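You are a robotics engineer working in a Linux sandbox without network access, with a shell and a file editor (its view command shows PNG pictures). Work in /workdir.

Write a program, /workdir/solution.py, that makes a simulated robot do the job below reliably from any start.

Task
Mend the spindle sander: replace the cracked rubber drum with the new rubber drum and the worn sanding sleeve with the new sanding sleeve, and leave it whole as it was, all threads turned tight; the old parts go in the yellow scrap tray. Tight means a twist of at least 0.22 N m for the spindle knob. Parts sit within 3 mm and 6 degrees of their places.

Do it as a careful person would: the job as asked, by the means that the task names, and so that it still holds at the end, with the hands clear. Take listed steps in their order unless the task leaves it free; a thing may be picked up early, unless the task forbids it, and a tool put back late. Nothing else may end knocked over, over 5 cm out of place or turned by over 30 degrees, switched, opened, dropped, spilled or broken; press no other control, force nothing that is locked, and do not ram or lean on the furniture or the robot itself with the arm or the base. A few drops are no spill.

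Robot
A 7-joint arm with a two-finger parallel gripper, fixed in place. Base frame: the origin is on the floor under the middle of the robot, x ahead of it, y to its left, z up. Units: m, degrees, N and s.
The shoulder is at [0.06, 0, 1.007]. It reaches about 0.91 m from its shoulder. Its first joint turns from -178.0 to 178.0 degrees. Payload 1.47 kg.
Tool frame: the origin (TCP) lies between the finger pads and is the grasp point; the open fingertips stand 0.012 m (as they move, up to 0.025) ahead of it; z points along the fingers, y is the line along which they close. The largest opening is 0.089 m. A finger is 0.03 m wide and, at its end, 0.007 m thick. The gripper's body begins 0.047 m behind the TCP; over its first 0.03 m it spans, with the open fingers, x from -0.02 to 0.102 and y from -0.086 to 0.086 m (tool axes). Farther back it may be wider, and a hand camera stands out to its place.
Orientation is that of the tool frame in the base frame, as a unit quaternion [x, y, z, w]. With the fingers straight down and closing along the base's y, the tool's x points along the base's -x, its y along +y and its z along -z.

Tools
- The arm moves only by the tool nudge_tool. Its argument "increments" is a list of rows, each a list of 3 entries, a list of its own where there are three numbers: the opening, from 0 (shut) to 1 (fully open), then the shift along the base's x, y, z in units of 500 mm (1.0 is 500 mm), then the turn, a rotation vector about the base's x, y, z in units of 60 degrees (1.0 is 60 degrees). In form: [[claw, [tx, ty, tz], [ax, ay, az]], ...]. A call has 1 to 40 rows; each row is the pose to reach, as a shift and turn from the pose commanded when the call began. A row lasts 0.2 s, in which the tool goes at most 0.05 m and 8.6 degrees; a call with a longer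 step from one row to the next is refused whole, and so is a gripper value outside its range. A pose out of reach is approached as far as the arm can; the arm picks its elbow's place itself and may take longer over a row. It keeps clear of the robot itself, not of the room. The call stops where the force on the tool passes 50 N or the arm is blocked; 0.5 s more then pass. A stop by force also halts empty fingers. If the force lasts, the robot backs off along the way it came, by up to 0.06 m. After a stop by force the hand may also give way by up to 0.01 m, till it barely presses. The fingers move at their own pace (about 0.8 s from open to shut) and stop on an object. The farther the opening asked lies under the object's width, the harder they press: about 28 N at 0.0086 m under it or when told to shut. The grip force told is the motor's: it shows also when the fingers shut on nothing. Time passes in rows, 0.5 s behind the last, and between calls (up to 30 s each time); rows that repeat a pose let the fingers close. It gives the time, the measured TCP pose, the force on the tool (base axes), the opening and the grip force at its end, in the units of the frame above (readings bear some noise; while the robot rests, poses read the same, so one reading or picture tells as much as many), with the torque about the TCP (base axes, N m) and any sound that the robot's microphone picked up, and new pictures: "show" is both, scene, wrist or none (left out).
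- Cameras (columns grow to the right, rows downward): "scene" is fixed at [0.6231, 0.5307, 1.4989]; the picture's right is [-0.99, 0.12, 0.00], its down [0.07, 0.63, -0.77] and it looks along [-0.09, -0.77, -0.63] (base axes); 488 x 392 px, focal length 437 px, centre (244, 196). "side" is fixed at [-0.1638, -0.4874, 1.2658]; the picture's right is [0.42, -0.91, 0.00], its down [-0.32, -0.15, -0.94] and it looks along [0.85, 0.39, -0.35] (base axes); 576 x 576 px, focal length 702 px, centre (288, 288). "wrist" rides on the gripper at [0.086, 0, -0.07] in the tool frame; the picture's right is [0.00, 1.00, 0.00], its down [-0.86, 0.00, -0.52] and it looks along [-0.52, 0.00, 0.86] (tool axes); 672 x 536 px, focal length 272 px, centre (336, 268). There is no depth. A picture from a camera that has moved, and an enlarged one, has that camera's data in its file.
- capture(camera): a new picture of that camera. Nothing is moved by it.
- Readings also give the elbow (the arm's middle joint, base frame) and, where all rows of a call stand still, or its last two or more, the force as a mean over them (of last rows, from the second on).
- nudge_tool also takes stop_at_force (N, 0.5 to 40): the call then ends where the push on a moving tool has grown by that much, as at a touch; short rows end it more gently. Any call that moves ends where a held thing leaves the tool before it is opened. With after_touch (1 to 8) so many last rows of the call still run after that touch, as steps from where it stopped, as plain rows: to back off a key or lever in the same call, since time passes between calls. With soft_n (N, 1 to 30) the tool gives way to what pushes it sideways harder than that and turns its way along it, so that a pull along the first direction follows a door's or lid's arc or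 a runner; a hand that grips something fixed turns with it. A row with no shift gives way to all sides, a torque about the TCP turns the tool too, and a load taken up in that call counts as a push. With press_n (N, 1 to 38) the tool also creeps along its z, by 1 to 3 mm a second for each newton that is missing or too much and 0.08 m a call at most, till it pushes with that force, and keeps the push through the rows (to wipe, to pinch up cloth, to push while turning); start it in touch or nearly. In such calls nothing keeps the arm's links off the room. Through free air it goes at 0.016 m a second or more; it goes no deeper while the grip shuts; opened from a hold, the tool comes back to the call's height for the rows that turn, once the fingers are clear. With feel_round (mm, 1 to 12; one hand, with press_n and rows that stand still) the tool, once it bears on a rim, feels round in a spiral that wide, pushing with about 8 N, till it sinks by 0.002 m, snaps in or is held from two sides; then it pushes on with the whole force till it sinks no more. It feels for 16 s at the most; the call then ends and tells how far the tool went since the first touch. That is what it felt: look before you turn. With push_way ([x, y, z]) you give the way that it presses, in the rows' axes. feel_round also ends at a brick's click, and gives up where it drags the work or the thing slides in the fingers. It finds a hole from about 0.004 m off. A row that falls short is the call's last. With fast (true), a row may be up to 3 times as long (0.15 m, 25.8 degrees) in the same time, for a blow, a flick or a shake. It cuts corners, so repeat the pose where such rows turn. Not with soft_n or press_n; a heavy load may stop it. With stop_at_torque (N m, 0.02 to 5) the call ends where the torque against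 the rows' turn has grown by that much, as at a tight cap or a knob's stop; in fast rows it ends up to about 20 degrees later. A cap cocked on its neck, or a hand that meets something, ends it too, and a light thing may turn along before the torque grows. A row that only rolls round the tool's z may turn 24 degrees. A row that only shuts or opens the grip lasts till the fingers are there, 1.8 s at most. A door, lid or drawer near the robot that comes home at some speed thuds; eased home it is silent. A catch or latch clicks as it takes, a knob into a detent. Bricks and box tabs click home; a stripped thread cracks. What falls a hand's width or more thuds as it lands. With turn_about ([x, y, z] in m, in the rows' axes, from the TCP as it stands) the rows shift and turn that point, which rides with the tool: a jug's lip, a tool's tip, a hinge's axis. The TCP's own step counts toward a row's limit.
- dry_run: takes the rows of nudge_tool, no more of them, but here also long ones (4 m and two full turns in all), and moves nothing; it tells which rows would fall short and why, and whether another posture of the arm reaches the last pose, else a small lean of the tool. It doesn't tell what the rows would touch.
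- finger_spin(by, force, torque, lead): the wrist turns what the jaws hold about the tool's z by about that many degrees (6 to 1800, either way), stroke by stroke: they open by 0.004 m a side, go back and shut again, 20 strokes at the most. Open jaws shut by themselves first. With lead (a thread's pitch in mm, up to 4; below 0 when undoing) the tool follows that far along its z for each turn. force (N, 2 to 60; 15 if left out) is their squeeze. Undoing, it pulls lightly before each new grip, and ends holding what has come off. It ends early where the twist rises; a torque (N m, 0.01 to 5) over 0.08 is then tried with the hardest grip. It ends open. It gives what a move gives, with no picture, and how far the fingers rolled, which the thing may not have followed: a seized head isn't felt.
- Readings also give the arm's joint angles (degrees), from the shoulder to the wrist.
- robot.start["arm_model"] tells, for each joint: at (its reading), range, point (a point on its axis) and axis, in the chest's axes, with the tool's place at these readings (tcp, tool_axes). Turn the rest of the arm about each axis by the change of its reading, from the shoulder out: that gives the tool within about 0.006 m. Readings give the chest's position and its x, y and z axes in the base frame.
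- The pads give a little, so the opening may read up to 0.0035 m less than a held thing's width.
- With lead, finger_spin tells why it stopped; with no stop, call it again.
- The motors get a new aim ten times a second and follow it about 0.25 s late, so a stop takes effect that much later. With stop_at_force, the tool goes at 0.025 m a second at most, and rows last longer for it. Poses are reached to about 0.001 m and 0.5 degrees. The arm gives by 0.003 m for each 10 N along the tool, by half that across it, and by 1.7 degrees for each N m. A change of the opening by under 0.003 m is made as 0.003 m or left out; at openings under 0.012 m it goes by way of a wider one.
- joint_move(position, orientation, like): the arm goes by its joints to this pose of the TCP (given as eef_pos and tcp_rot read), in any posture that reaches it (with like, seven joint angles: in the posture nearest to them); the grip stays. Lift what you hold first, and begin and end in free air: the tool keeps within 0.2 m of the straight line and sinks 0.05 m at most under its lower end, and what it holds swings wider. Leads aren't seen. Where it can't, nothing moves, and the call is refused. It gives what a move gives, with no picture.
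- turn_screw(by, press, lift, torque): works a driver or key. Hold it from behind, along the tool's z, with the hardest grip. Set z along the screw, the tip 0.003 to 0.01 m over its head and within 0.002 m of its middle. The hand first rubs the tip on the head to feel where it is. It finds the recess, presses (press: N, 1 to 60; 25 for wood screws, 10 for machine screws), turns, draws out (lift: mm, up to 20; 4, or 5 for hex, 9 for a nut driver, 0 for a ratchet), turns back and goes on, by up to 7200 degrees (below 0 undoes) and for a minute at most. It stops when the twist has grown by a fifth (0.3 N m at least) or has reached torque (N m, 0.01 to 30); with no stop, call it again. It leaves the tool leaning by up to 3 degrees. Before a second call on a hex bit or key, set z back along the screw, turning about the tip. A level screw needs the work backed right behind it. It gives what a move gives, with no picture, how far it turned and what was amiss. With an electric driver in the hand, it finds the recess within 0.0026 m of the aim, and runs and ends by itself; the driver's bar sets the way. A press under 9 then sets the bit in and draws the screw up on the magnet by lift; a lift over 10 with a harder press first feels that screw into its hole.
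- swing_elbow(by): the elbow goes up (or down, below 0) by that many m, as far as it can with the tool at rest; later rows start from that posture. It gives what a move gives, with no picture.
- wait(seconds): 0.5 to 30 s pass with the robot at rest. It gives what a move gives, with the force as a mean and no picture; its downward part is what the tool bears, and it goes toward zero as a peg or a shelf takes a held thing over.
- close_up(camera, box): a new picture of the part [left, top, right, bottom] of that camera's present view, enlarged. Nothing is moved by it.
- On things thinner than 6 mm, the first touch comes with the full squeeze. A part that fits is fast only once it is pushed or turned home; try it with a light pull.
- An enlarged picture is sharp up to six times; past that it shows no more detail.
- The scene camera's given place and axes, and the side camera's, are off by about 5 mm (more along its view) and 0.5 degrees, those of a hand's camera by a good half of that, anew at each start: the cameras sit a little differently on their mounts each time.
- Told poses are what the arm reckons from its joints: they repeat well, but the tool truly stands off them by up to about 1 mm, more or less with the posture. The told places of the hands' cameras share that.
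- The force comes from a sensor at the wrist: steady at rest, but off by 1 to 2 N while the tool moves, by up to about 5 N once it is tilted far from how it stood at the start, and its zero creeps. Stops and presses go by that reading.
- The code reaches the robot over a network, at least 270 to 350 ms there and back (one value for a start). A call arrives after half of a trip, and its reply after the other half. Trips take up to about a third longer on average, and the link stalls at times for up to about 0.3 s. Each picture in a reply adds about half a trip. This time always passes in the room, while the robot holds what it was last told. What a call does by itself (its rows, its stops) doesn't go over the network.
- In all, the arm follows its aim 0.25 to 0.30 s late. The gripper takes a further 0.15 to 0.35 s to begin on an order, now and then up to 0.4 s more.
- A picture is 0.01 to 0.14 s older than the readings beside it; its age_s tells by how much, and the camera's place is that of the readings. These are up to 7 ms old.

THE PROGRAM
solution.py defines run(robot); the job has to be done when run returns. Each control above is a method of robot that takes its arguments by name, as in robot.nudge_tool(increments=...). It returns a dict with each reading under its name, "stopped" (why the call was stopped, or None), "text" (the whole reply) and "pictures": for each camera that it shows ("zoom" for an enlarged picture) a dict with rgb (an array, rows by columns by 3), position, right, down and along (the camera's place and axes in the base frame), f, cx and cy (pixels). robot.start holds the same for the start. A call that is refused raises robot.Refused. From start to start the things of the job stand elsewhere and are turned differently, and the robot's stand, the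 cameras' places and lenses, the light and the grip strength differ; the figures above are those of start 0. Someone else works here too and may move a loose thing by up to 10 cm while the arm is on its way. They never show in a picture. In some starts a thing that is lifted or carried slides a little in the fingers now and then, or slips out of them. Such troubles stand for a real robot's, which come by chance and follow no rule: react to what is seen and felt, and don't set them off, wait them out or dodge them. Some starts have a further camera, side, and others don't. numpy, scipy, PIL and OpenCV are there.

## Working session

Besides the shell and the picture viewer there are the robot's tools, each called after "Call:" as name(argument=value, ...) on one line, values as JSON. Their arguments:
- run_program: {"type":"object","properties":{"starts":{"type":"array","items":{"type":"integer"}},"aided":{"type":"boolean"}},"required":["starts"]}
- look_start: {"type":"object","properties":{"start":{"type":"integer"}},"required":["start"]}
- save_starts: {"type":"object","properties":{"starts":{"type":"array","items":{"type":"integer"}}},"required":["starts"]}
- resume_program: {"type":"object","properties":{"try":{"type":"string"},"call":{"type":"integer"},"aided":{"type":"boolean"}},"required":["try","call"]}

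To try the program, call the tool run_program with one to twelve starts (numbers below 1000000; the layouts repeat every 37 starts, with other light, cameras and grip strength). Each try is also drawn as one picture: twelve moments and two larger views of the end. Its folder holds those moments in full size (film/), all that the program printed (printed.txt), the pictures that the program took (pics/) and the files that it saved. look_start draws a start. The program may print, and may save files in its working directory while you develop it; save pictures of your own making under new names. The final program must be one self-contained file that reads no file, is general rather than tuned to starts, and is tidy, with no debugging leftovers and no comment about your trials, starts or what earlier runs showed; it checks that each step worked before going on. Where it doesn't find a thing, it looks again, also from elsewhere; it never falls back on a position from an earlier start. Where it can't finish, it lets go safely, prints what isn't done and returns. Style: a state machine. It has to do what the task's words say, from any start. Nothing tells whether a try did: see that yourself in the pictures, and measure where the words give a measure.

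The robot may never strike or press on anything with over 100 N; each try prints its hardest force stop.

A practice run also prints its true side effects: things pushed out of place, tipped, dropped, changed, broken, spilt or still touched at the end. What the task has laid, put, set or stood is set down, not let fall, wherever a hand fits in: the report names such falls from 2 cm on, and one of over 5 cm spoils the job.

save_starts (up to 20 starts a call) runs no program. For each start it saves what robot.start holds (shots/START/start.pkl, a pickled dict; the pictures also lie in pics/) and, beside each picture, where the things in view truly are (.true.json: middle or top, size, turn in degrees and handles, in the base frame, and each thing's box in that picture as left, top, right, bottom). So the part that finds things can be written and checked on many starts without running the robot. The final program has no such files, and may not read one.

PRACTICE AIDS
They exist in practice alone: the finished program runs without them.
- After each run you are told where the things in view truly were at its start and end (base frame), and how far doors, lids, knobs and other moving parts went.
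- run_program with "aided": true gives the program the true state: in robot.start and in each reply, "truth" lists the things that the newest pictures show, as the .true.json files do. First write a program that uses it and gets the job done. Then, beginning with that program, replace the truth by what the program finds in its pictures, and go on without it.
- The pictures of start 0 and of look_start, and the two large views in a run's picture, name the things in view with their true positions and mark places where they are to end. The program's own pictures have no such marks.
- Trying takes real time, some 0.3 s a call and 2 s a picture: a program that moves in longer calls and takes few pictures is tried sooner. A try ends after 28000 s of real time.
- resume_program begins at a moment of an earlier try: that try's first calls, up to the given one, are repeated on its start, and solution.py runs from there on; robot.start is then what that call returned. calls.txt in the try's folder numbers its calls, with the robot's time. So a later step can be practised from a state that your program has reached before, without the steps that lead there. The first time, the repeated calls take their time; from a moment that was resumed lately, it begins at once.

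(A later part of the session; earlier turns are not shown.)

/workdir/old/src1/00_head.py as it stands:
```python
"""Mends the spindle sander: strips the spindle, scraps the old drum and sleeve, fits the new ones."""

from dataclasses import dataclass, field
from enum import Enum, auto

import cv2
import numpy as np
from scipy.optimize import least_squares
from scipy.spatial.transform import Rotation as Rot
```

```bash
                return State.VERIFY
        raise Setback("the knob does not turn tight")

    def verify(self):
        bench, name = self.bench, self.name
        pose = bench.parts[name]
        self.rise(pose)
        if bench.on_spindle(pose):
            found = measure_on_spindle(self.look_at(name, pose), name, bench.seat(name))
        else:
            self.look_round()
            found = measure_resting(self.look_at(name, pose), name, pose)
        if found.score < LIKELY:
            raise Setback("it is not where it was set down")
        bench.parts[name] = pose = found.pose
        reached = {Goal.ASIDE: pose.tilt < 10.0 and not bench.on_spindle(pose), Goal.TRAY: bench.in_tray(pose),
                   Goal.SPINDLE: np.linalg.norm(pose.centre - bench.seat(name).centre) < SEATED}
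        if reached[self.goal]:
            return self.next_step()
        self.setbacks += 1
        return State.PICK if self.setbacks <= MOST_SETBACKS else State.GIVE_UP

    def inspect(self):
        if not self.inspected:
            self.inspected = True
            self.seek_tray()
            self.steps = [(name, Goal.TRAY) for name in (OLD_SLEEVE, OLD_DRUM)
                          if not self.bench.in_tray(self.bench.parts[name])]
        return State.SEARCH if self.steps else State.RETREAT

    def recover(self):
        arm = self.arm
        if self.choice:
            self.planner.failed.append(self.choice.tool)
        self.choice = None
        if arm.holding:
            return State.LIFT
        if self.name not in self.bench.parts:
            self.last_seen = arm.pose.position
        self.open_fingers()
        arm.move(arm.within_reach(arm.pose.kept_over(self.bench.crest(Pose(arm.pose.position)) + 0.02)), step=0.015)
        return State.SEARCH if self.steps else State.RETREAT

    def give_up(self):
        for name, goal in self.steps:
            print(f"Not done: the {name} is not {goal.value}.")
        if self.arm.holding:
            self.lift()
            choice = self.choose(self.planner.set_down(self.name, self.held, Goal.ASIDE), "set it down")
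            self.travel(self.planner.hover(self.name, choice, self.held))
        return State.LET_GO

    def let_go(self):
        arm = self.arm
        if arm.holding:
            arm.probe(arm.aim.raised_to(self.bench.top), force=3.0)
        if self.bench:
            self.open_fingers()
            self.rise(self.carried)
        return State.RETREAT

    def retreat(self):
        arm = self.arm
        if self.bench:
            azimuth = arm.azimuth(self.bench.sander.centre)
            self.travel(Tool.facing(arm.shoulder + 0.4 * level(azimuth) + 0.12 * UP, azimuth + self.near_side))
        return State.END


def run(robot):
    Repair(robot).run()
E
python3 - <<'E'
s=open('/workdir/src/20_vision.py').read()
s=s.replace('''

@dataclass
class Freedom:''','''
    def misses(self, shape, pose):
        """Whether the place of a part is in full view and lacks its colour."""
        (points, _), = shape.patches(pose.stacked(), self.eye)
        return self.sample(self.free, self.project(points)).mean() > 0.8 and self.colour_score(shape, pose.stacked())[0] < 0.5


@dataclass
class Freedom:''')
open('/workdir/src/20_vision.py','w').write(s)
s=open('/workdir/src/40_bench.py').read()
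s=s.replace('''    def distance(self, points):''','''    @property
    def corners(self):
        return self.centre + grid(*[(-half, half) for half in self.half]) @ self.axes

    def distance(self, points):''')
s=s.replace('''    def fixtures(self):''','''    @property
    def body(self):
        """The sander under its plate."""
        return Block.upright(self.sander, (-0.09, 0.09), (-0.08, 0.08), (-SANDER_HEIGHT, 0.0), room=0.002)

    def fixtures(self):''')
s=s.replace('''                  Block.upright(sander, (-0.09, 0.09), (-0.08, 0.08), (down, 0.0), room=0.002),
''','''                  self.body,
''')
open('/workdir/src/40_bench.py','w').write(s)
E
./build.sh; python3 -m pyflakes solution.py 2>/dev/null | head
```

```text
runs/017_start2/solution.py:1577:        r = rep.robot.dry_run(increments=rows)
1696 solution.py
```

```bash
cd /workdir && ls && cat build.sh && cat src/00_head.py src/10_shapes.py
```

```text
base.py
build.sh
core.py
ddata.py
dev.py
devwrap.py
lg.sh
mkresume.py
mont.py
old
pics
runs
shots
solution.py
src
start0
t_cal.py
t_col.py
t_dim.py
t_drop.py
t_false.py
t_fit.py
t_fit2.py
t_hand.py
t_held.py
t_knob.py
t_leaf.py
t_other.py
t_plan.py
t_rect.py
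t_ring.py
t_slides.py
t_sq.py
t_sur.py
tab.py
tab2.py
v
x_drop.py
x_knob.py
#!/bin/bash
cd /workdir; cat src/*.py > solution.py
[ "$1" = dev ] && cat devwrap.py >> solution.py
python3 -c "import ast;ast.parse(open('solution.py').read())"; wc -l solution.py
"""Mends the spindle sander: strips the spindle, scraps the old drum and sleeve, fits the new ones.

Lengths are in metres, angles in degrees, forces in newtons; places are in the robot's base frame.
"""

from dataclasses import dataclass, field, replace
from enum import Enum, auto
from functools import lru_cache

import cv2
import numpy as np
from scipy.optimize import least_squares
from scipy.spatial.transform import Rotation as Rot


class Setback(Exception):
    """A step did not go as meant; the state machine decides how to go on."""


# ---------------------------------------------------------------------------
# Geometry
# ---------------------------------------------------------------------------

EAST, NORTH, UP = np.eye(3)


def wrap(degrees):
    return (degrees + 180.0) % 360.0 - 180.0


def unit(v):
    return v / np.maximum(np.linalg.norm(v, axis=-1, keepdims=True), 1e-12)


def level(degrees):
    """The level unit vector(s) with this heading."""
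    a = np.radians(degrees)
    return np.stack([np.cos(a), np.sin(a), np.zeros_like(a)], axis=-1)


def tilted(degrees, heading=0.0):
    """The unit vector that is tilted by this angle from the vertical towards the heading."""
    return np.cos(np.radians(degrees)) * UP + np.sin(np.radians(degrees)) * level(heading)


def heading_of(v):
    return np.degrees(np.arctan2(v[..., 1], v[..., 0]))


def angle_between(a, b):
    return float(np.degrees(np.arctan2(np.linalg.norm(np.cross(a, b)), np.dot(a, b))))


def turn_between(a, b):
    """The shortest rotation that takes direction a to direction b."""
    return Rot.from_rotvec(unit(np.cross(a, b) + 1e-9 * EAST) * angle_between(a, b), degrees=True)


def level_gap(a, b):
    return np.hypot(a[..., 0] - b[..., 0], a[..., 1] - b[..., 1])


def at_height(point, z):
    return np.array([point[0], point[1], z])


def grid(*axes):
    return np.stack(np.meshgrid(*axes, indexing="ij"), axis=-1).reshape(-1, len(axes))


def span(half, step):
    n = int(round(half / step))
    return np.arange(-n, n + 1) * step


@dataclass
class Pose:
    """Where a thing is: its middle, its own axis and its turn about that axis.

    The matcher stacks many poses along a first array axis."""
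    centre: np.ndarray
    axis: np.ndarray = field(default_factory=UP.copy)
    spin: float = 0.0

    @property
    def tilt(self):
        return angle_between(self.axis, UP)

    @property
    def stands(self):
        """On one of its faces, either way up."""
        return not 10.0 < self.tilt < 170.0

    def offset(self, along, across, up=0.0):
        return self.centre + along * level(self.spin) + across * level(self.spin + 90.0) + up * UP

    def stacked(self):
        return Pose(self.centre[None], self.axis[None], np.array([self.spin]))

    def __getitem__(self, index):
        return Pose(self.centre[index], self.axis[index], self.spin[index])


# ---------------------------------------------------------------------------
# What the things look like
# ---------------------------------------------------------------------------

# Each colour is a test on brightness, log(red / green) and log(green / blue).
COLOURS = {
    "insert red": lambda lum, rg, gb: (rg > 0.2) & (gb < 0.16) & (gb < 0.4 * rg) & (lum > 40),
    "abrasive red": lambda lum, rg, gb: (rg > 0.42) & (gb > 0.08),
    "black": lambda lum, rg, gb: (abs(rg) < 0.22) & (abs(gb) < 0.2) & (rg + gb < 0.24) & (lum < 85),
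    "rubber black": lambda lum, rg, gb: (abs(rg) < 0.22) & (abs(gb) < 0.2) & (rg + gb < 0.24) & (lum < 55),
    "grey": lambda lum, rg, gb: (abs(rg) < 0.2) & (abs(gb) < 0.2) & (rg + gb < 0.24) & (lum > 26) & (lum < 150),
    "steel": lambda lum, rg, gb: (abs(rg) < 0.2) & (abs(gb) < 0.2) & (rg + gb < 0.24) & (lum > 60),
    "paper": lambda lum, rg, gb: (abs(rg) < 0.2) & (abs(gb) < 0.22) & (rg + gb < 0.3) & (lum > 60),
    "tan": lambda lum, rg, gb: (rg > -0.02) & (rg < 0.33) & (gb > 0.08) & (gb < 0.5),
    "yellow": lambda lum, rg, gb: (rg > -0.05) & (rg < 0.5) & (gb > 0.42),
}


@dataclass
class Round:
    """A turned part: a tube with chamfered ends, or a knob with six lobes.

    Its side runs between the heights `rims`; `rings` (radius, height) are the edges on its faces. It can
    come to rest at the `tilts`. It is gripped `squeeze` under its width, with the fingertips `grip_height`
    short of its far end. On the spindle its foot sits `seat` over the sander's plate."""
    radius: float
    height: float
    bore: float
    colour: str
    seat: float
    squeeze: float = 0.012
    grip_height: float = 0.003
    tilts: tuple = (0.0, 90.0)
    soft: bool = False
    lobe: float = 0.0
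    rims: tuple = None
    rings: tuple = None

    ANGLES = np.linspace(-np.pi, np.pi, 48, endpoint=False)
    CHAMFER = 0.0005

    def __post_init__(self):
        self.width = 2 * self.radius
        ends = np.array([-1.0, 1.0]) * self.height / 2
        self.rims = self.rims or tuple(ends - np.sign(ends) * self.CHAMFER)
        self.rings = self.rings or tuple(grid([self.radius - self.CHAMFER, self.bore], ends))

    def _frame(self, poses, eye):
        to_eye = eye - poses.centre
        rise = np.sum(to_eye * poses.axis, axis=1, keepdims=True)
        out = to_eye - rise * poses.axis
        near = unit(out)
        facing = np.arccos(np.minimum(self.radius / np.linalg.norm(out, axis=1, keepdims=True), 1.0))
        return rise, near, np.cross(poses.axis, near), facing

    @staticmethod
    def _points(poses, near, side, radius, angle, height):
        return (poses.centre[:, None] + (radius * np.cos(angle))[..., None] * near[:, None]
                + (radius * np.sin(angle))[..., None] * side[:, None]
                + np.asarray(height)[..., None] * poses.axis[:, None])

    def outline(self, poses, eye):
        """The edges seen from the eye, as (points, weights) for each curve."""
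        rise, near, side, facing = self._frame(poses, eye)
        distance = np.linalg.norm(eye - poses.centre, axis=1, keepdims=True)
        peak = level(poses.spin)
        phase = np.arctan2(np.sum(peak * side, axis=1), np.sum(peak * near, axis=1))[:, None]
        waves = self.lobe * np.cos(6 * (self.ANGLES - phase))

        def openness(height):
            """0 for a face that is turned away or seen edge on, 1 for one in full view."""
            return np.clip(3.0 * np.sign(height) * (rise - height) / distance, 0.0, 1.0)

        curves = [(self._points(poses, near, side, self.radius + waves, self.ANGLES, height),
                   np.maximum(openness(height), abs(self.ANGLES) < facing)) for height in self.rims]
        for radius, height in self.rings:
            if openness(height).any():
                radius, angles = (radius + waves, self.ANGLES) if radius > 0.01 else (radius, self.ANGLES[::2])
                curves.append((self._points(poses, near, side, radius, angles, height),
                               openness(height) * np.full(len(angles), 0.7)))
        if not self.lobe:
            heights = np.linspace(*self.rims, 2 + int(8 * self.height / self.radius))[1:-1]
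            for sign in (-1, 1):
                curves.append((self._points(poses, near, side, self.radius, sign * facing, heights),
                               np.clip(2.0 * facing - 0.4, 0.0, 1.0) * np.ones(len(heights))))
        return curves

    def patches(self, poses, eye):
        """Points of the surface that faces the eye, with the colour due there."""
        rise, near, side, facing = self._frame(poses, eye)
        if self.height > 0.03:
            share, height = grid(np.linspace(-0.7, 0.7, 4), np.linspace(*self.rims, 7)[1:-1]).T
            points = self._points(poses, near, side, 0.9 * self.radius, share * facing, height)
        else:
            points = self._points(poses, near, side, 0.35 * self.bore + 0.65 * self.radius, self.ANGLES[::3],
                                  0.6 * np.where(rise > 0, self.rims[1], self.rims[0]))
        return [(points, self.colour)]

    def surface(self, pose):
        """Points spread over the part, for tests of clearance."""
        turn = turn_between(UP, pose.axis)
        rim = np.vstack([np.zeros(3), self.radius * level(np.arange(0.0, 360.0, 30.0))])
        return pose.centre + turn.apply(np.vstack([rim + z * self.height * UP for z in (-0.5, 0.0, 0.5)]))

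    def underside(self, axis):
        """How far the part reaches below its middle."""
        profile = [(self.radius, height) for height in self.rims] + list(self.rings)
        reaches = [radius * np.hypot(axis[0], axis[1]) - height * axis[2] for radius, height in profile]
        return max(reaches + [abs(axis[2]) * self.height / 2])

    def span(self, held):
        """How wide the part is between the fingers, which hold it by its side or by its ends."""
        return self.height if by_ends(held) else self.width


def by_ends(held):
    return abs(held.axis[1]) > 0.7


@dataclass
class Squeezed:
    """A soft part, flattened by a share of its width along the way that the fingers close."""
    shape: Round
    closing: np.ndarray
    share: float
    lobe = 0.0

    def outline(self, poses, eye):
        flatten = self.share * np.outer(self.closing, self.closing)
        return [(points - (points - poses.centre[:, None]) @ flatten, weights)
                for points, weights in self.shape.outline(poses, eye)]

    def patches(self, poses, eye):
        return self.shape.patches(poses, eye)


@dataclass
class Panel:
    """A rectangle with rounded-off corners, level or raised about its length by `slope` degrees."""
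    length: float
    width: float
    colour: str
    corner: float = 0.0
    slope: float = 0.0

    def _points(self, poses, along, across):
        a = np.radians(self.slope)
        second = level(poses.spin + 90.0) * np.cos(a) + UP * np.sin(a)
        return (poses.centre[:, None] + along[:, None] * level(poses.spin)[:, None]
                + across[:, None] * second[:, None])

    def outline(self, poses, eye):
        run, fixed = np.linspace(-1, 1, 20), np.ones(20)
        x, y = self.length / 2, self.width / 2
        sides = [(run * (x - self.corner), fixed * y * s) for s in (-1, 1)]
        sides += [(fixed * x * s, run * (y - self.corner)) for s in (-1, 1)]
        return [(self._points(poses, *side), np.ones((len(poses.centre), 20))) for side in sides]

    def patches(self, poses, eye):
        along, across = grid(span(0.42, 0.21) * self.length, span(0.42, 0.21) * self.width).T
        return [(self._points(poses, along, across), self.colour)]


@dataclass
class Insert:
    """The red ring that is let into the sander's plate round the spindle."""
    radius: float

    CIRCLE = level(np.arange(0.0, 360.0, 5.0))

    def outline(self, poses, eye):
        points = poses.centre[:, None] + self.radius * self.CIRCLE
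        return [(points, np.ones(points.shape[:2]))]

    def patches(self, poses, eye):
        centre, circle = poses.centre[:, None], self.CIRCLE[::4]
        return [(centre + 0.82 * self.radius * circle, "insert red"),
                (centre + np.vstack([0.045 * circle, 0.07 * circle]), "steel")]


INSERT = Insert(0.0359)
PLATE = Panel(0.18, 0.16, "steel", corner=0.004)
TRAY = Panel(0.108, 0.148, "yellow", corner=0.012)
LEAFLET = Panel(0.42, 0.304, "paper", slope=60.0)

DRUM = Round(0.0158, 0.0598, 0.0063, "rubber black", 0.003, 0.006, 0.038, (0.0, 90.0, 67.0, 42.0), soft=True)
SLEEVE = Round(0.0178, 0.059, 0.01655, "abrasive red", 0.003, 0.006, 0.038, DRUM.tilts, soft=True)
SHAPES = {
    "spindle knob": Round(0.0189, 0.022, 0.0, "black", 0.090, tilts=(0.0, 180.0, 39.0, 90.0), lobe=0.001,
                          rims=(-0.003, 0.0077), rings=((0.0161, 0.0099), (0.0094, -0.011), (0.0043, -0.011))),
    "spindle spacer": Round(0.01095, 0.016, 0.0063, "yellow", 0.074),
    "top flange": Round(0.0189, 0.011, 0.0063, "steel", 0.063),
    "worn sanding sleeve": replace(SLEEVE, colour="tan"),
    "cracked rubber drum": replace(DRUM, colour="grey", squeeze=0.010, soft=False),
    "new rubber drum": DRUM,
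    "new sanding sleeve": SLEEVE,
}
KNOB, SPACER, FLANGE, OLD_SLEEVE, OLD_DRUM, NEW_DRUM, NEW_SLEEVE = SHAPES

USUAL_PLATE_HEIGHT = 0.824  # a first guess only: the survey measures it
SANDER_HEIGHT = 0.084       # from the bench to the plate
SHAFT_RADIUS = 0.006
STUD_TOP = 0.103            # over the plate
THREAD_RUN = 0.007          # how far the knob travels on its thread
THREAD_PITCH_MM = 1.25
TRAY_FLOOR, TRAY_RIM = 0.004, 0.030
```

```bash
cd /workdir && cat src/20_vision.py src/30_arm.py
```

```text
# ---------------------------------------------------------------------------
# Pictures, and matching shapes to them
# ---------------------------------------------------------------------------

class View:
    """A picture with its camera. `mount` corrects the told camera by a shift and a turn in its own axes."""

    def __init__(self, picture, mount=np.zeros(6)):
        told = np.column_stack([picture["right"], picture["down"], picture["along"]])
        self.told_axes = Rot.from_matrix(told).as_matrix()
        self.told_eye = np.array(picture["position"], float)
        self.rgb = np.asarray(picture["rgb"])
        self.f = float(picture["f"])
        self.middle = np.array([picture["cx"], picture["cy"]]) - 0.5
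        self.free = np.ones(self.rgb.shape[:2], np.uint8)
        self._maps = {}
        self.remount(mount)

    def remount(self, mount):
        self.eye = self.told_eye + self.told_axes @ mount[:3]
        self.axes = self.told_axes @ Rot.from_rotvec(mount[3:]).as_matrix()

    def project(self, points):
        q = (points - self.eye) @ self.axes
        return q[..., :2] / np.maximum(q[..., 2:], 0.005) * self.f + self.middle

    def on_plane(self, pixels, z):
        """Where the rays through these pixels meet the level plane at height z."""
        rays = np.column_stack([(pixels - self.middle) / self.f, np.ones(len(pixels))]) @ self.axes.T
        return self.eye + rays * ((z - self.eye[2]) / np.minimum(rays[:, 2:], -1e-3))

    def pixel_size(self, point):
        return max(float(np.linalg.norm(point - self.eye)), 0.02) / self.f

    def hide(self, corners):
        """Leaves out of account the part of the picture that a convex body covers."""
        pixels = np.clip(self.project(corners), -5000, 5000).astype(np.int32)
        cv2.fillConvexPoly(self.free, cv2.convexHull(pixels), 0)

    @staticmethod
    def sample(image, pixels):
        pixels = pixels.astype(np.float32)
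        return cv2.remap(image, pixels[..., 0], pixels[..., 1], cv2.INTER_LINEAR)

    def colour(self, name):
        if name not in self._maps:
            rgb = cv2.GaussianBlur(self.rgb.astype(np.float32), (0, 0), 0.8) + 4.0
            r, g, b = cv2.split(np.log(rgb))
            self._maps[name] = (COLOURS[name](rgb.mean(axis=2), r - g, g - b) * self.free).astype(np.float32)
        return self._maps[name]

    def edges(self, blur):
        """The edge field as (cos, sin) of twice the normal's angle; near 1 long on any sharp edge."""
        if 0 not in self._maps:
            image = cv2.GaussianBlur(np.log(self.rgb.astype(np.float32) + 20.0), (0, 0), 1.0)
            dx, dy = cv2.Sobel(image, -1, 1, 0), cv2.Sobel(image, -1, 0, 1)
            xx, yy, xy = (dx * dx).sum(axis=2), (dy * dy).sum(axis=2), (dx * dy).sum(axis=2)
            peak = cv2.dilate(xx + yy, np.ones((5, 5), np.uint8)) + 6.0 * np.median(xx + yy) + 0.004
            shading = cv2.blur(cv2.morphologyEx(xx + yy, cv2.MORPH_OPEN, np.ones((9, 9), np.uint8)), (3, 3))
            gain = self.free * np.clip(1.0 - shading / (xx + yy + 1e-6), 0.0, 1.0) / peak
            self._maps[0] = np.dstack([xx - yy, 2 * xy]) * gain[..., None].astype(np.float32)
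        if blur not in self._maps:
            self._maps[blur] = cv2.GaussianBlur(self._maps[0], (0, 0), blur) * np.float32(np.hypot(1, blur))
        return self._maps[blur]

    def _mean(self, values, pixels, weights):
        """The weighted mean over the points that are not hidden; at least 60 % of them have to count."""
        shown = (self.sample(self.free, pixels) * weights).sum(axis=1)
        return (values * weights).sum(axis=1) / np.maximum(shown, 0.6 * weights.sum(axis=1))

    def edge_score(self, shape, poses, blur):
        curves = [(self.project(points), weights) for points, weights in shape.outline(poses, self.eye)]
        tx, ty = np.moveaxis(unit(np.hstack([np.gradient(pixels, axis=1) for pixels, _ in curves])), -1, 0)
        pixels, weights = (np.hstack(each) for each in zip(*curves))
        found = self.sample(self.edges(blur), pixels)
        along = found[..., 0] * (ty * ty - tx * tx) - found[..., 1] * 2 * tx * ty
        return self._mean(np.maximum(along, -0.2), pixels, weights)

    def colour_score(self, shape, poses):
        patches = [(self.project(points), name) for points, name in shape.patches(poses, self.eye)]
        return np.prod([self._mean(self.sample(self.colour(name), pixels), pixels, np.ones(pixels.shape[:2]))
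                        for pixels, name in patches], axis=0)

    def misses(self, shape, pose):
        """Whether the place of a part is in full view and lacks its colour."""
        (points, _), = shape.patches(pose.stacked(), self.eye)
        return self.sample(self.free, self.project(points)).mean() > 0.8 and self.colour_score(shape, pose.stacked())[0] < 0.5


@dataclass
class Freedom:
    """One way in which a pose may differ from a guess: by a shift, a tilt of its axis, a spin about that
    axis, or a veer of the axis about the vertical.

    It is tried out to `reach` either way, step by step; each step from the guess costs `toll`."""
    reach: float
    step: float
    shift: np.ndarray = field(default_factory=lambda: np.zeros(3))
    tilt: np.ndarray = field(default_factory=lambda: np.zeros(3))
    spin: float = 0.0
    veer: float = 0.0
    toll: float = 0.0


def sliding(reach, step, toll=0.0):
    return [Freedom(reach, step, shift=way, toll=toll) for way in (EAST, NORTH)]


def spinning(reach, step):
    return [Freedom(reach, step, spin=1.0)]


@dataclass
class Match:
    pose: Pose = None
    score: float = 0.0

    def __lt__(self, other):
        return self.score < other.score


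def matches(views, shape, guess, freedoms, allowed=None, keep=3):
    """The few poses near the guess in which the shape agrees best with the pictures.

    The poses on the grid of the freedoms are sifted by colour and by blurred edges; the best few are
    refined on ever sharper edges. Rows of parameters count in steps."""
    moves = np.array([np.r_[f.shift, f.tilt, f.spin, f.veer] * f.step for f in freedoms])
    tolls = np.array([f.toll for f in freedoms])
    reaches = np.array([f.reach / f.step for f in freedoms])

    def place(rows):
        change = rows @ moves
        turns = Rot.from_rotvec(change[:, 7:] * UP, degrees=True) * Rot.from_rotvec(change[:, 3:6], degrees=True)
        return Pose(guess.centre + change[:, :3], turns.apply(guess.axis), guess.spin + change[:, 6] + change[:, 7])

    def colour(rows):
        poses = place(rows)
        return np.mean([view.colour_score(shape, poses) for view in views], axis=0)

    def rate(rows, blur):
        poses = place(rows)
        return np.mean([view.edge_score(shape, poses, blur) * (0.5 + 0.5 * view.colour_score(shape, poses))
                        for view in views], axis=0) - abs(rows) @ tolls

    def in_chunks(function, rows, *more):
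        return np.concatenate([function(rows[i:i + 2000], *more) for i in range(0, len(rows), 2000)])

    seeds = grid(*[span(reach, 1.0) for reach in reaches])
    shares = in_chunks(colour, seeds)
    seeds = seeds[shares > max(0.12, 0.4 * shares.max())]
    if allowed and len(seeds):
        seeds = seeds[in_chunks(lambda rows: allowed(place(rows)), seeds)]
    if not len(seeds):
        return []

    pixels = freedoms[0].step / views[0].pixel_size(guess.centre)
    blurs = [b for b in (8, 4, 2, 1) if b <= max(1.0, 0.8 * pixels)] + [0.5, 0.5]
    scores = in_chunks(rate, seeds, blurs[0])
    random, size, found = np.random.default_rng(0), len(freedoms), []
    while len(found) < keep and scores.max() > -np.inf:
        row, spread = seeds[np.argmax(scores)], np.eye(size)
        scores[np.all(abs(seeds - row) <= 2.5, axis=1)] = -np.inf
        for blur in np.repeat(blurs, 3):
            rows = np.vstack([row, random.multivariate_normal(row, spread, 40 * size)])
            rows = np.clip(rows, -reaches - 2.5, reaches + 2.5)
            rated = rate(rows, blur)
            elite = rows[np.argsort(-rated)[:5 * size]]
            spread = 0.25 * spread + 0.9 * (elite - row).T @ (elite - row) / len(elite)
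            row = elite[0]
        found.append(Match(place(row[None])[0], float(rated.max())))
    return found


def match(views, shape, guess, freedoms, allowed=None, keep=3):
    return max(matches(views, shape, guess, freedoms, allowed, keep), default=Match())


def insert_rim(view, centre):
    """Pixels on the outer edge of the red insert, to a fraction of a pixel."""
    found = match([view], INSERT, Pose(centre), sliding(0.012, 0.001) + [Freedom(0.006, 0.003, shift=UP)], keep=1)
    if found.score < 0.2:
        return np.zeros((0, 2))
    rim = view.project(found.pose.centre + INSERT.radius * level(np.arange(0.0, 360.0, 2.0)))
    outward = unit(rim - view.project(found.pose.centre))
    offsets = span(4.0, 0.25)
    green = cv2.GaussianBlur(view.rgb[..., 1].astype(np.float32), (0, 0), 1.0)
    across = view.sample(green, rim[:, None] + offsets[:, None] * outward[:, None])
    rise = np.maximum(np.gradient(across, axis=1), 1e-3) ** 3
    inside = view.sample(view.colour("insert red"), (rim - 7 * outward)[None])[0]
    outside = view.sample(view.colour("steel"), (rim + 7 * outward)[None])[0]
    return (rim + outward * (rise @ offsets / rise.sum(axis=1))[:, None])[inside * outside > 0.5]


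def calibrate(views, centre):
    """The wrist camera's mount and the insert's middle that agree best with all views of the insert."""
    rims = [insert_rim(view, centre) for view in views]
    if sum(len(rim) > 40 for rim in rims) < 4:
        raise Setback("the sander's insert is not seen clearly")

    def misfit(x):
        """The mount's departure from the told one, and the rim's in mm with stray pixels damped."""
        gaps = [x[3:6] / 0.003, x[6:] / np.radians(0.3)]
        for view, rim in zip(views, rims):
            view.remount(x[3:])
            gaps.append(0.2 * np.arcsinh((level_gap(view.on_plane(rim, x[2]), x[:3]) - INSERT.radius) / 0.0002))
        return np.concatenate(gaps)

    best = least_squares(misfit, np.r_[centre, np.zeros(6)], x_scale=0.001).x
    return best[3:], best[:3]


# ---------------------------------------------------------------------------
# The hand and the arm
# ---------------------------------------------------------------------------

FULL_OPENING = 0.089
SPARE_OPENING = 0.018   # the fingers open this much wider than a part
PAD = 0.012             # the middle of the pads, ahead of the TCP
FINGERTIP = 0.0245      # ahead of the TCP, with a part in the grip
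FINGER_WIDTH = 0.030
CAMERA = np.array([0.086, 0.0, -0.07])  # in the tool frame
WRIST_BACK, WRIST_ASIDE = 0.247, 0.076  # from the TCP to the arm's wrist
WRIST_REACH = 0.637     # from the shoulder
WRIST_RADIUS = 0.075
MOST_ROLL = 140.0       # of the hand, from facing straight away from the robot


def finger_boxes(opening):
    """The fingers and their links in the tool frame, each as its x, y and z range."""
    gap = opening / 2
    return [box for s in (-1, 1) for box in (
        ((-0.015, 0.015), (s * gap, s * (gap + 0.008)), (FINGERTIP - 0.030, FINGERTIP)),
        ((-0.016, 0.016), (s * gap, s * (gap + 0.026)), (FINGERTIP - 0.062, FINGERTIP - 0.032)),
        ((-0.018, 0.018), (s * gap, s * (gap + 0.042)), (-0.090, FINGERTIP - 0.056)))]


PALM_BOX = ((-0.024, 0.024), (-0.055, 0.055), (-0.075, -0.047))
BODY_BOXES = [((-0.038, 0.038), (-0.055, 0.055), (-0.150, -0.080)),
              ((-0.060, 0.070), (-0.018, 0.018), (-0.125, -0.088)),
              ((0.066, 0.106), (-0.018, 0.018), (-0.102, -0.060)),
              ((-0.045, 0.045), (-0.045, 0.045), (-0.290, -0.160))]


@lru_cache
def hand_points(opening):
    """Points spread over the hand in the tool frame, closest together near the fingers."""
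    spaced = [(box, 0.014) for box in finger_boxes(opening) + [PALM_BOX]] + [(box, 0.035) for box in BODY_BOXES]
    return np.vstack([grid(*[np.linspace(a, b, 2 + int(abs(b - a) / step)) for a, b in box])
                      for box, step in spaced])


@dataclass
class Tool:
    """A pose of the tool frame."""
    position: np.ndarray
    turn: Rot

    @classmethod
    def facing(cls, position, heading, lean=0.0):
        """Fingers down with the camera's side towards the heading; a lean points the fingers that way too."""
        x = level(heading)
        upright = Rot.from_matrix(np.column_stack([x, np.cross(x, UP), -UP]))
        return cls(position, upright * Rot.from_euler("y", lean, degrees=True))

    @property
    def axes(self):
        return self.turn.as_matrix().T

    @property
    def swing(self):
        return turn_between(-UP, self.axes[2])

    @property
    def heading(self):
        return float(heading_of(self.swing.inv().apply(self.axes[0])))

    @property
    def lowest(self):
        """The height of the fingertips' lowest corner."""
        return self.position[2] + FINGERTIP * self.axes[2][2] - FINGER_WIDTH / 2 * abs(self.axes[0][2])

    def is_near(self, other, distance, degrees):
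        return (np.linalg.norm(self.position - other.position) < distance
                and np.degrees((self.turn * other.turn.inv()).magnitude()) < degrees)

    def moved(self, shift):
        return Tool(self.position + shift, self.turn)

    def kept_over(self, z):
        """The pose, raised if need be so that the fingertips stay over this height."""
        return self.moved(max(z - self.lowest, 0.0) * UP)

    def raised_to(self, z):
        return Tool(at_height(self.position, z), self.turn)

    def to_base(self, points):
        return self.position + points @ self.axes

    def carry(self, held):
        """The pose of a thing that has the pose `held` in the tool frame."""
        return Pose(self.to_base(held.centre), held.axis @ self.axes, held.spin + self.heading)

    def relate(self, pose):
        """The pose of a thing in the tool frame."""
        return Pose(self.axes @ (pose.centre - self.position), self.axes @ pose.axis, pose.spin - self.heading)


class Arm:
    """The robot's controls in absolute poses, and its wrist camera."""

    def __init__(self, robot):
        self.robot = robot
        self.shoulder = np.add(robot.start["chest position"], robot.start["arm_model"]["point"][0])
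        self.opening = FULL_OPENING     # as asked
        self.holding = False
        self.mount = np.zeros(6)
        self._note(robot.start)
        self.start_view = View(robot.start["pictures"]["wrist"])
        self.start_pose = self.pose

    def _note(self, reply, aim=None):
        """Keeps the readings. Rows count from the commanded pose, which is reckoned as `aim`."""
        self.reply = reply
        self.pose = Tool(np.array(reply["eef_pos"], float), Rot.from_quat(reply["tcp_rot"]))
        self.aim = self.pose
        if aim and not reply["stopped"]:
            slack = (self.pose.turn * aim.turn.inv()).as_rotvec()
            self.aim = Tool(0.7 * aim.position + 0.3 * self.pose.position, Rot.from_rotvec(0.3 * slack) * aim.turn)
        if self.holding and not self.grips():
            self.holding = False
            raise Setback("it slipped out of the fingers")

    # -- reach --

    def azimuth(self, point):
        return float(heading_of(point - self.shoulder))

    def roll(self, tool):
        """About the angle of the last joint in this pose; the hand can't turn through 180 degrees of it."""
        roll, joint = wrap(self.azimuth(tool.position) - tool.heading), self.reply["joint angles"][6]
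        return roll if abs(roll) < MOST_ROLL + 10.0 else joint + wrap(roll - joint)

    def wrist(self, tool):
        along = tool.axes[2]
        hand = tool.position - WRIST_BACK * along
        return hand + WRIST_ASIDE * unit(np.cross(along, np.cross(self.shoulder - hand, along)))

    def overreach(self, tool):
        return np.linalg.norm(self.wrist(tool) - self.shoulder) - WRIST_REACH

    def reaches(self, tool):
        return self.overreach(tool) <= 0.0 and abs(wrap(self.azimuth(tool.position) - tool.heading)) <= MOST_ROLL

    def confirms(self, above, tool):
        """Whether the robot's own reckoning has the joints follow, to the first pose and on to the second."""
        rows = [self._row(each) for each in self.between(self.aim, above, 0.05)[2::3] + [above, tool]]
        return "fall short" not in self.robot.dry_run(increments=rows)["text"]

    def within_reach(self, tool):
        """The pose, drawn towards the robot as far as need be."""
        inward = -0.004 * level(self.azimuth(tool.position))
        while self.overreach(tool) > 0.0 and level_gap(tool.position, self.shoulder) > 0.2:
            tool = tool.moved(inward)
        return tool

    # -- moves --

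    def between(self, start, goal, step):
        """Poses along the straight way, turning in the sense that the wrist allows."""
        turn = wrap(self.azimuth(goal.position) - self.azimuth(start.position)) - self.roll(goal) + self.roll(start)
        swings = start.swing.as_rotvec(degrees=True), goal.swing.as_rotvec(degrees=True)
        shift, swing, heading = goal.position - start.position, swings[1] - swings[0], start.heading
        count = int(np.ceil(max(np.linalg.norm(shift) / step, (abs(turn) + np.linalg.norm(swing)) / 7.5, 1.0)))
        return [Tool(start.position + share * shift, Rot.from_rotvec(swings[0] + share * swing, degrees=True)
                     * Tool.facing(None, heading + share * turn).turn) for share in np.arange(1, count + 1) / count]

    def _row(self, tool):
        shift = (tool.position - self.aim.position) / 0.5
        turn = (tool.turn * self.aim.turn.inv()).as_rotvec(degrees=True) / 60.0
        return [self.opening / FULL_OPENING, shift.tolist(), turn.tolist()]

    def _follow(self, goal, step, **options):
        """Goes straight to the goal; true if the move was stopped on its way."""
        path = self.between(self.aim, goal, step)
        for first in range(0, len(path), 20):
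            leg = path[first:first + 20]
            self._note(self.robot.nudge_tool(increments=[self._row(tool) for tool in leg], **options), leg[-1])
            if self.reply["stopped"]:
                return True
        return False

    def move(self, goal, step=0.035):
        if self._follow(goal, min(step, 0.02) if self.holding else step):
            raise Setback(f"the arm was stopped ({self.reply['stopped']})")
        if not self.pose.is_near(goal, 0.01, 6.0):
            raise Setback("the arm falls short")

    def settle(self, goal):
        """Goes to the goal, and corrects what the readings show to be left."""
        for _ in range(4):
            self.move(goal, 0.02)
            if self.pose.is_near(goal, 0.0005, 0.6):
                break

    def probe(self, goal, force, step=0.003):
        """Goes slowly to the goal; true if a touch ended the move."""
        return self._follow(goal, step, stop_at_force=force)

    def feel_down(self, radius_mm):
        """Presses down, feeling round for the way in, until the held part sinks no more."""
        self._note(self.robot.nudge_tool(increments=[self._row(self.aim)] * 3, press_n=8.0,
                                         feel_round=radius_mm, push_way=[0.0, 0.0, -1.0]))

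    def unfold(self, azimuth):
        """Takes a posture with the elbow up and the hand high, from which plain rows go on smoothly."""
        height = self.shoulder[2] + 0.14
        for distance, roll in grid([0.42, 0.36, 0.48], [90.0, 30.0, -90.0]):
            tool = Tool.facing(at_height(self.shoulder + distance * level(azimuth), height), azimuth - roll)
            try:
                self._note(self.robot.joint_move(
                    position=tool.position.tolist(), orientation=tool.turn.as_quat().tolist(),
                    like=[azimuth, 0.0, 0.0, 90.0, 0.0, 90.0, float(roll)]))
                return
            except self.robot.Refused:
                continue

    # -- fingers --

    def set_opening(self, opening):
        self.holding = False
        self.opening = opening
        self._note(self.robot.nudge_tool(increments=[self._row(self.aim)]), self.aim)

    def grips(self):
        return self.reply["opening"] > self.opening + 0.0008 and self.reply["grip_force"] > 2.0

    def spin(self, degrees, force, torque):
        """Turns the knob along its thread, stroke by stroke; gives the reason if it ended early."""
        self.holding = False
        self._note(self.robot.finger_spin(by=degrees, force=force, torque=torque,
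                                          lead=float(np.copysign(THREAD_PITCH_MM, degrees))))
        self.opening = self.reply["opening"]
        return self.reply["stopped"]

    # -- camera --

    def look(self):
        """The wrist camera's whole picture, with the hand itself left out."""
        view = View(self.robot.capture(camera="wrist")["pictures"]["wrist"], self.mount)
        for box in finger_boxes(self.reply["opening"]) + [PALM_BOX]:
            view.hide(self.pose.to_base(grid(*box)))
        return view

    def look_at(self, points):
        """An enlarged picture of the place that these points take up."""
        view, size = self.start_view, np.array(self.start_view.rgb.shape[1::-1])
        pixels = view.project(self.start_pose.to_base((points - self.pose.position) @ self.pose.axes.T))
        low, high = pixels.min(axis=0), pixels.max(axis=0)
        half = size * np.clip(np.max((high - low + 30.0) / size), 0.17, 1.0) / 2
        middle = np.clip((low + high) / 2, half, size - half)
        box = np.round(np.r_[middle - half, middle + half]).astype(int).tolist()
        return View(self.robot.close_up(camera="wrist", box=box)["pictures"]["zoom"], self.mount)
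```

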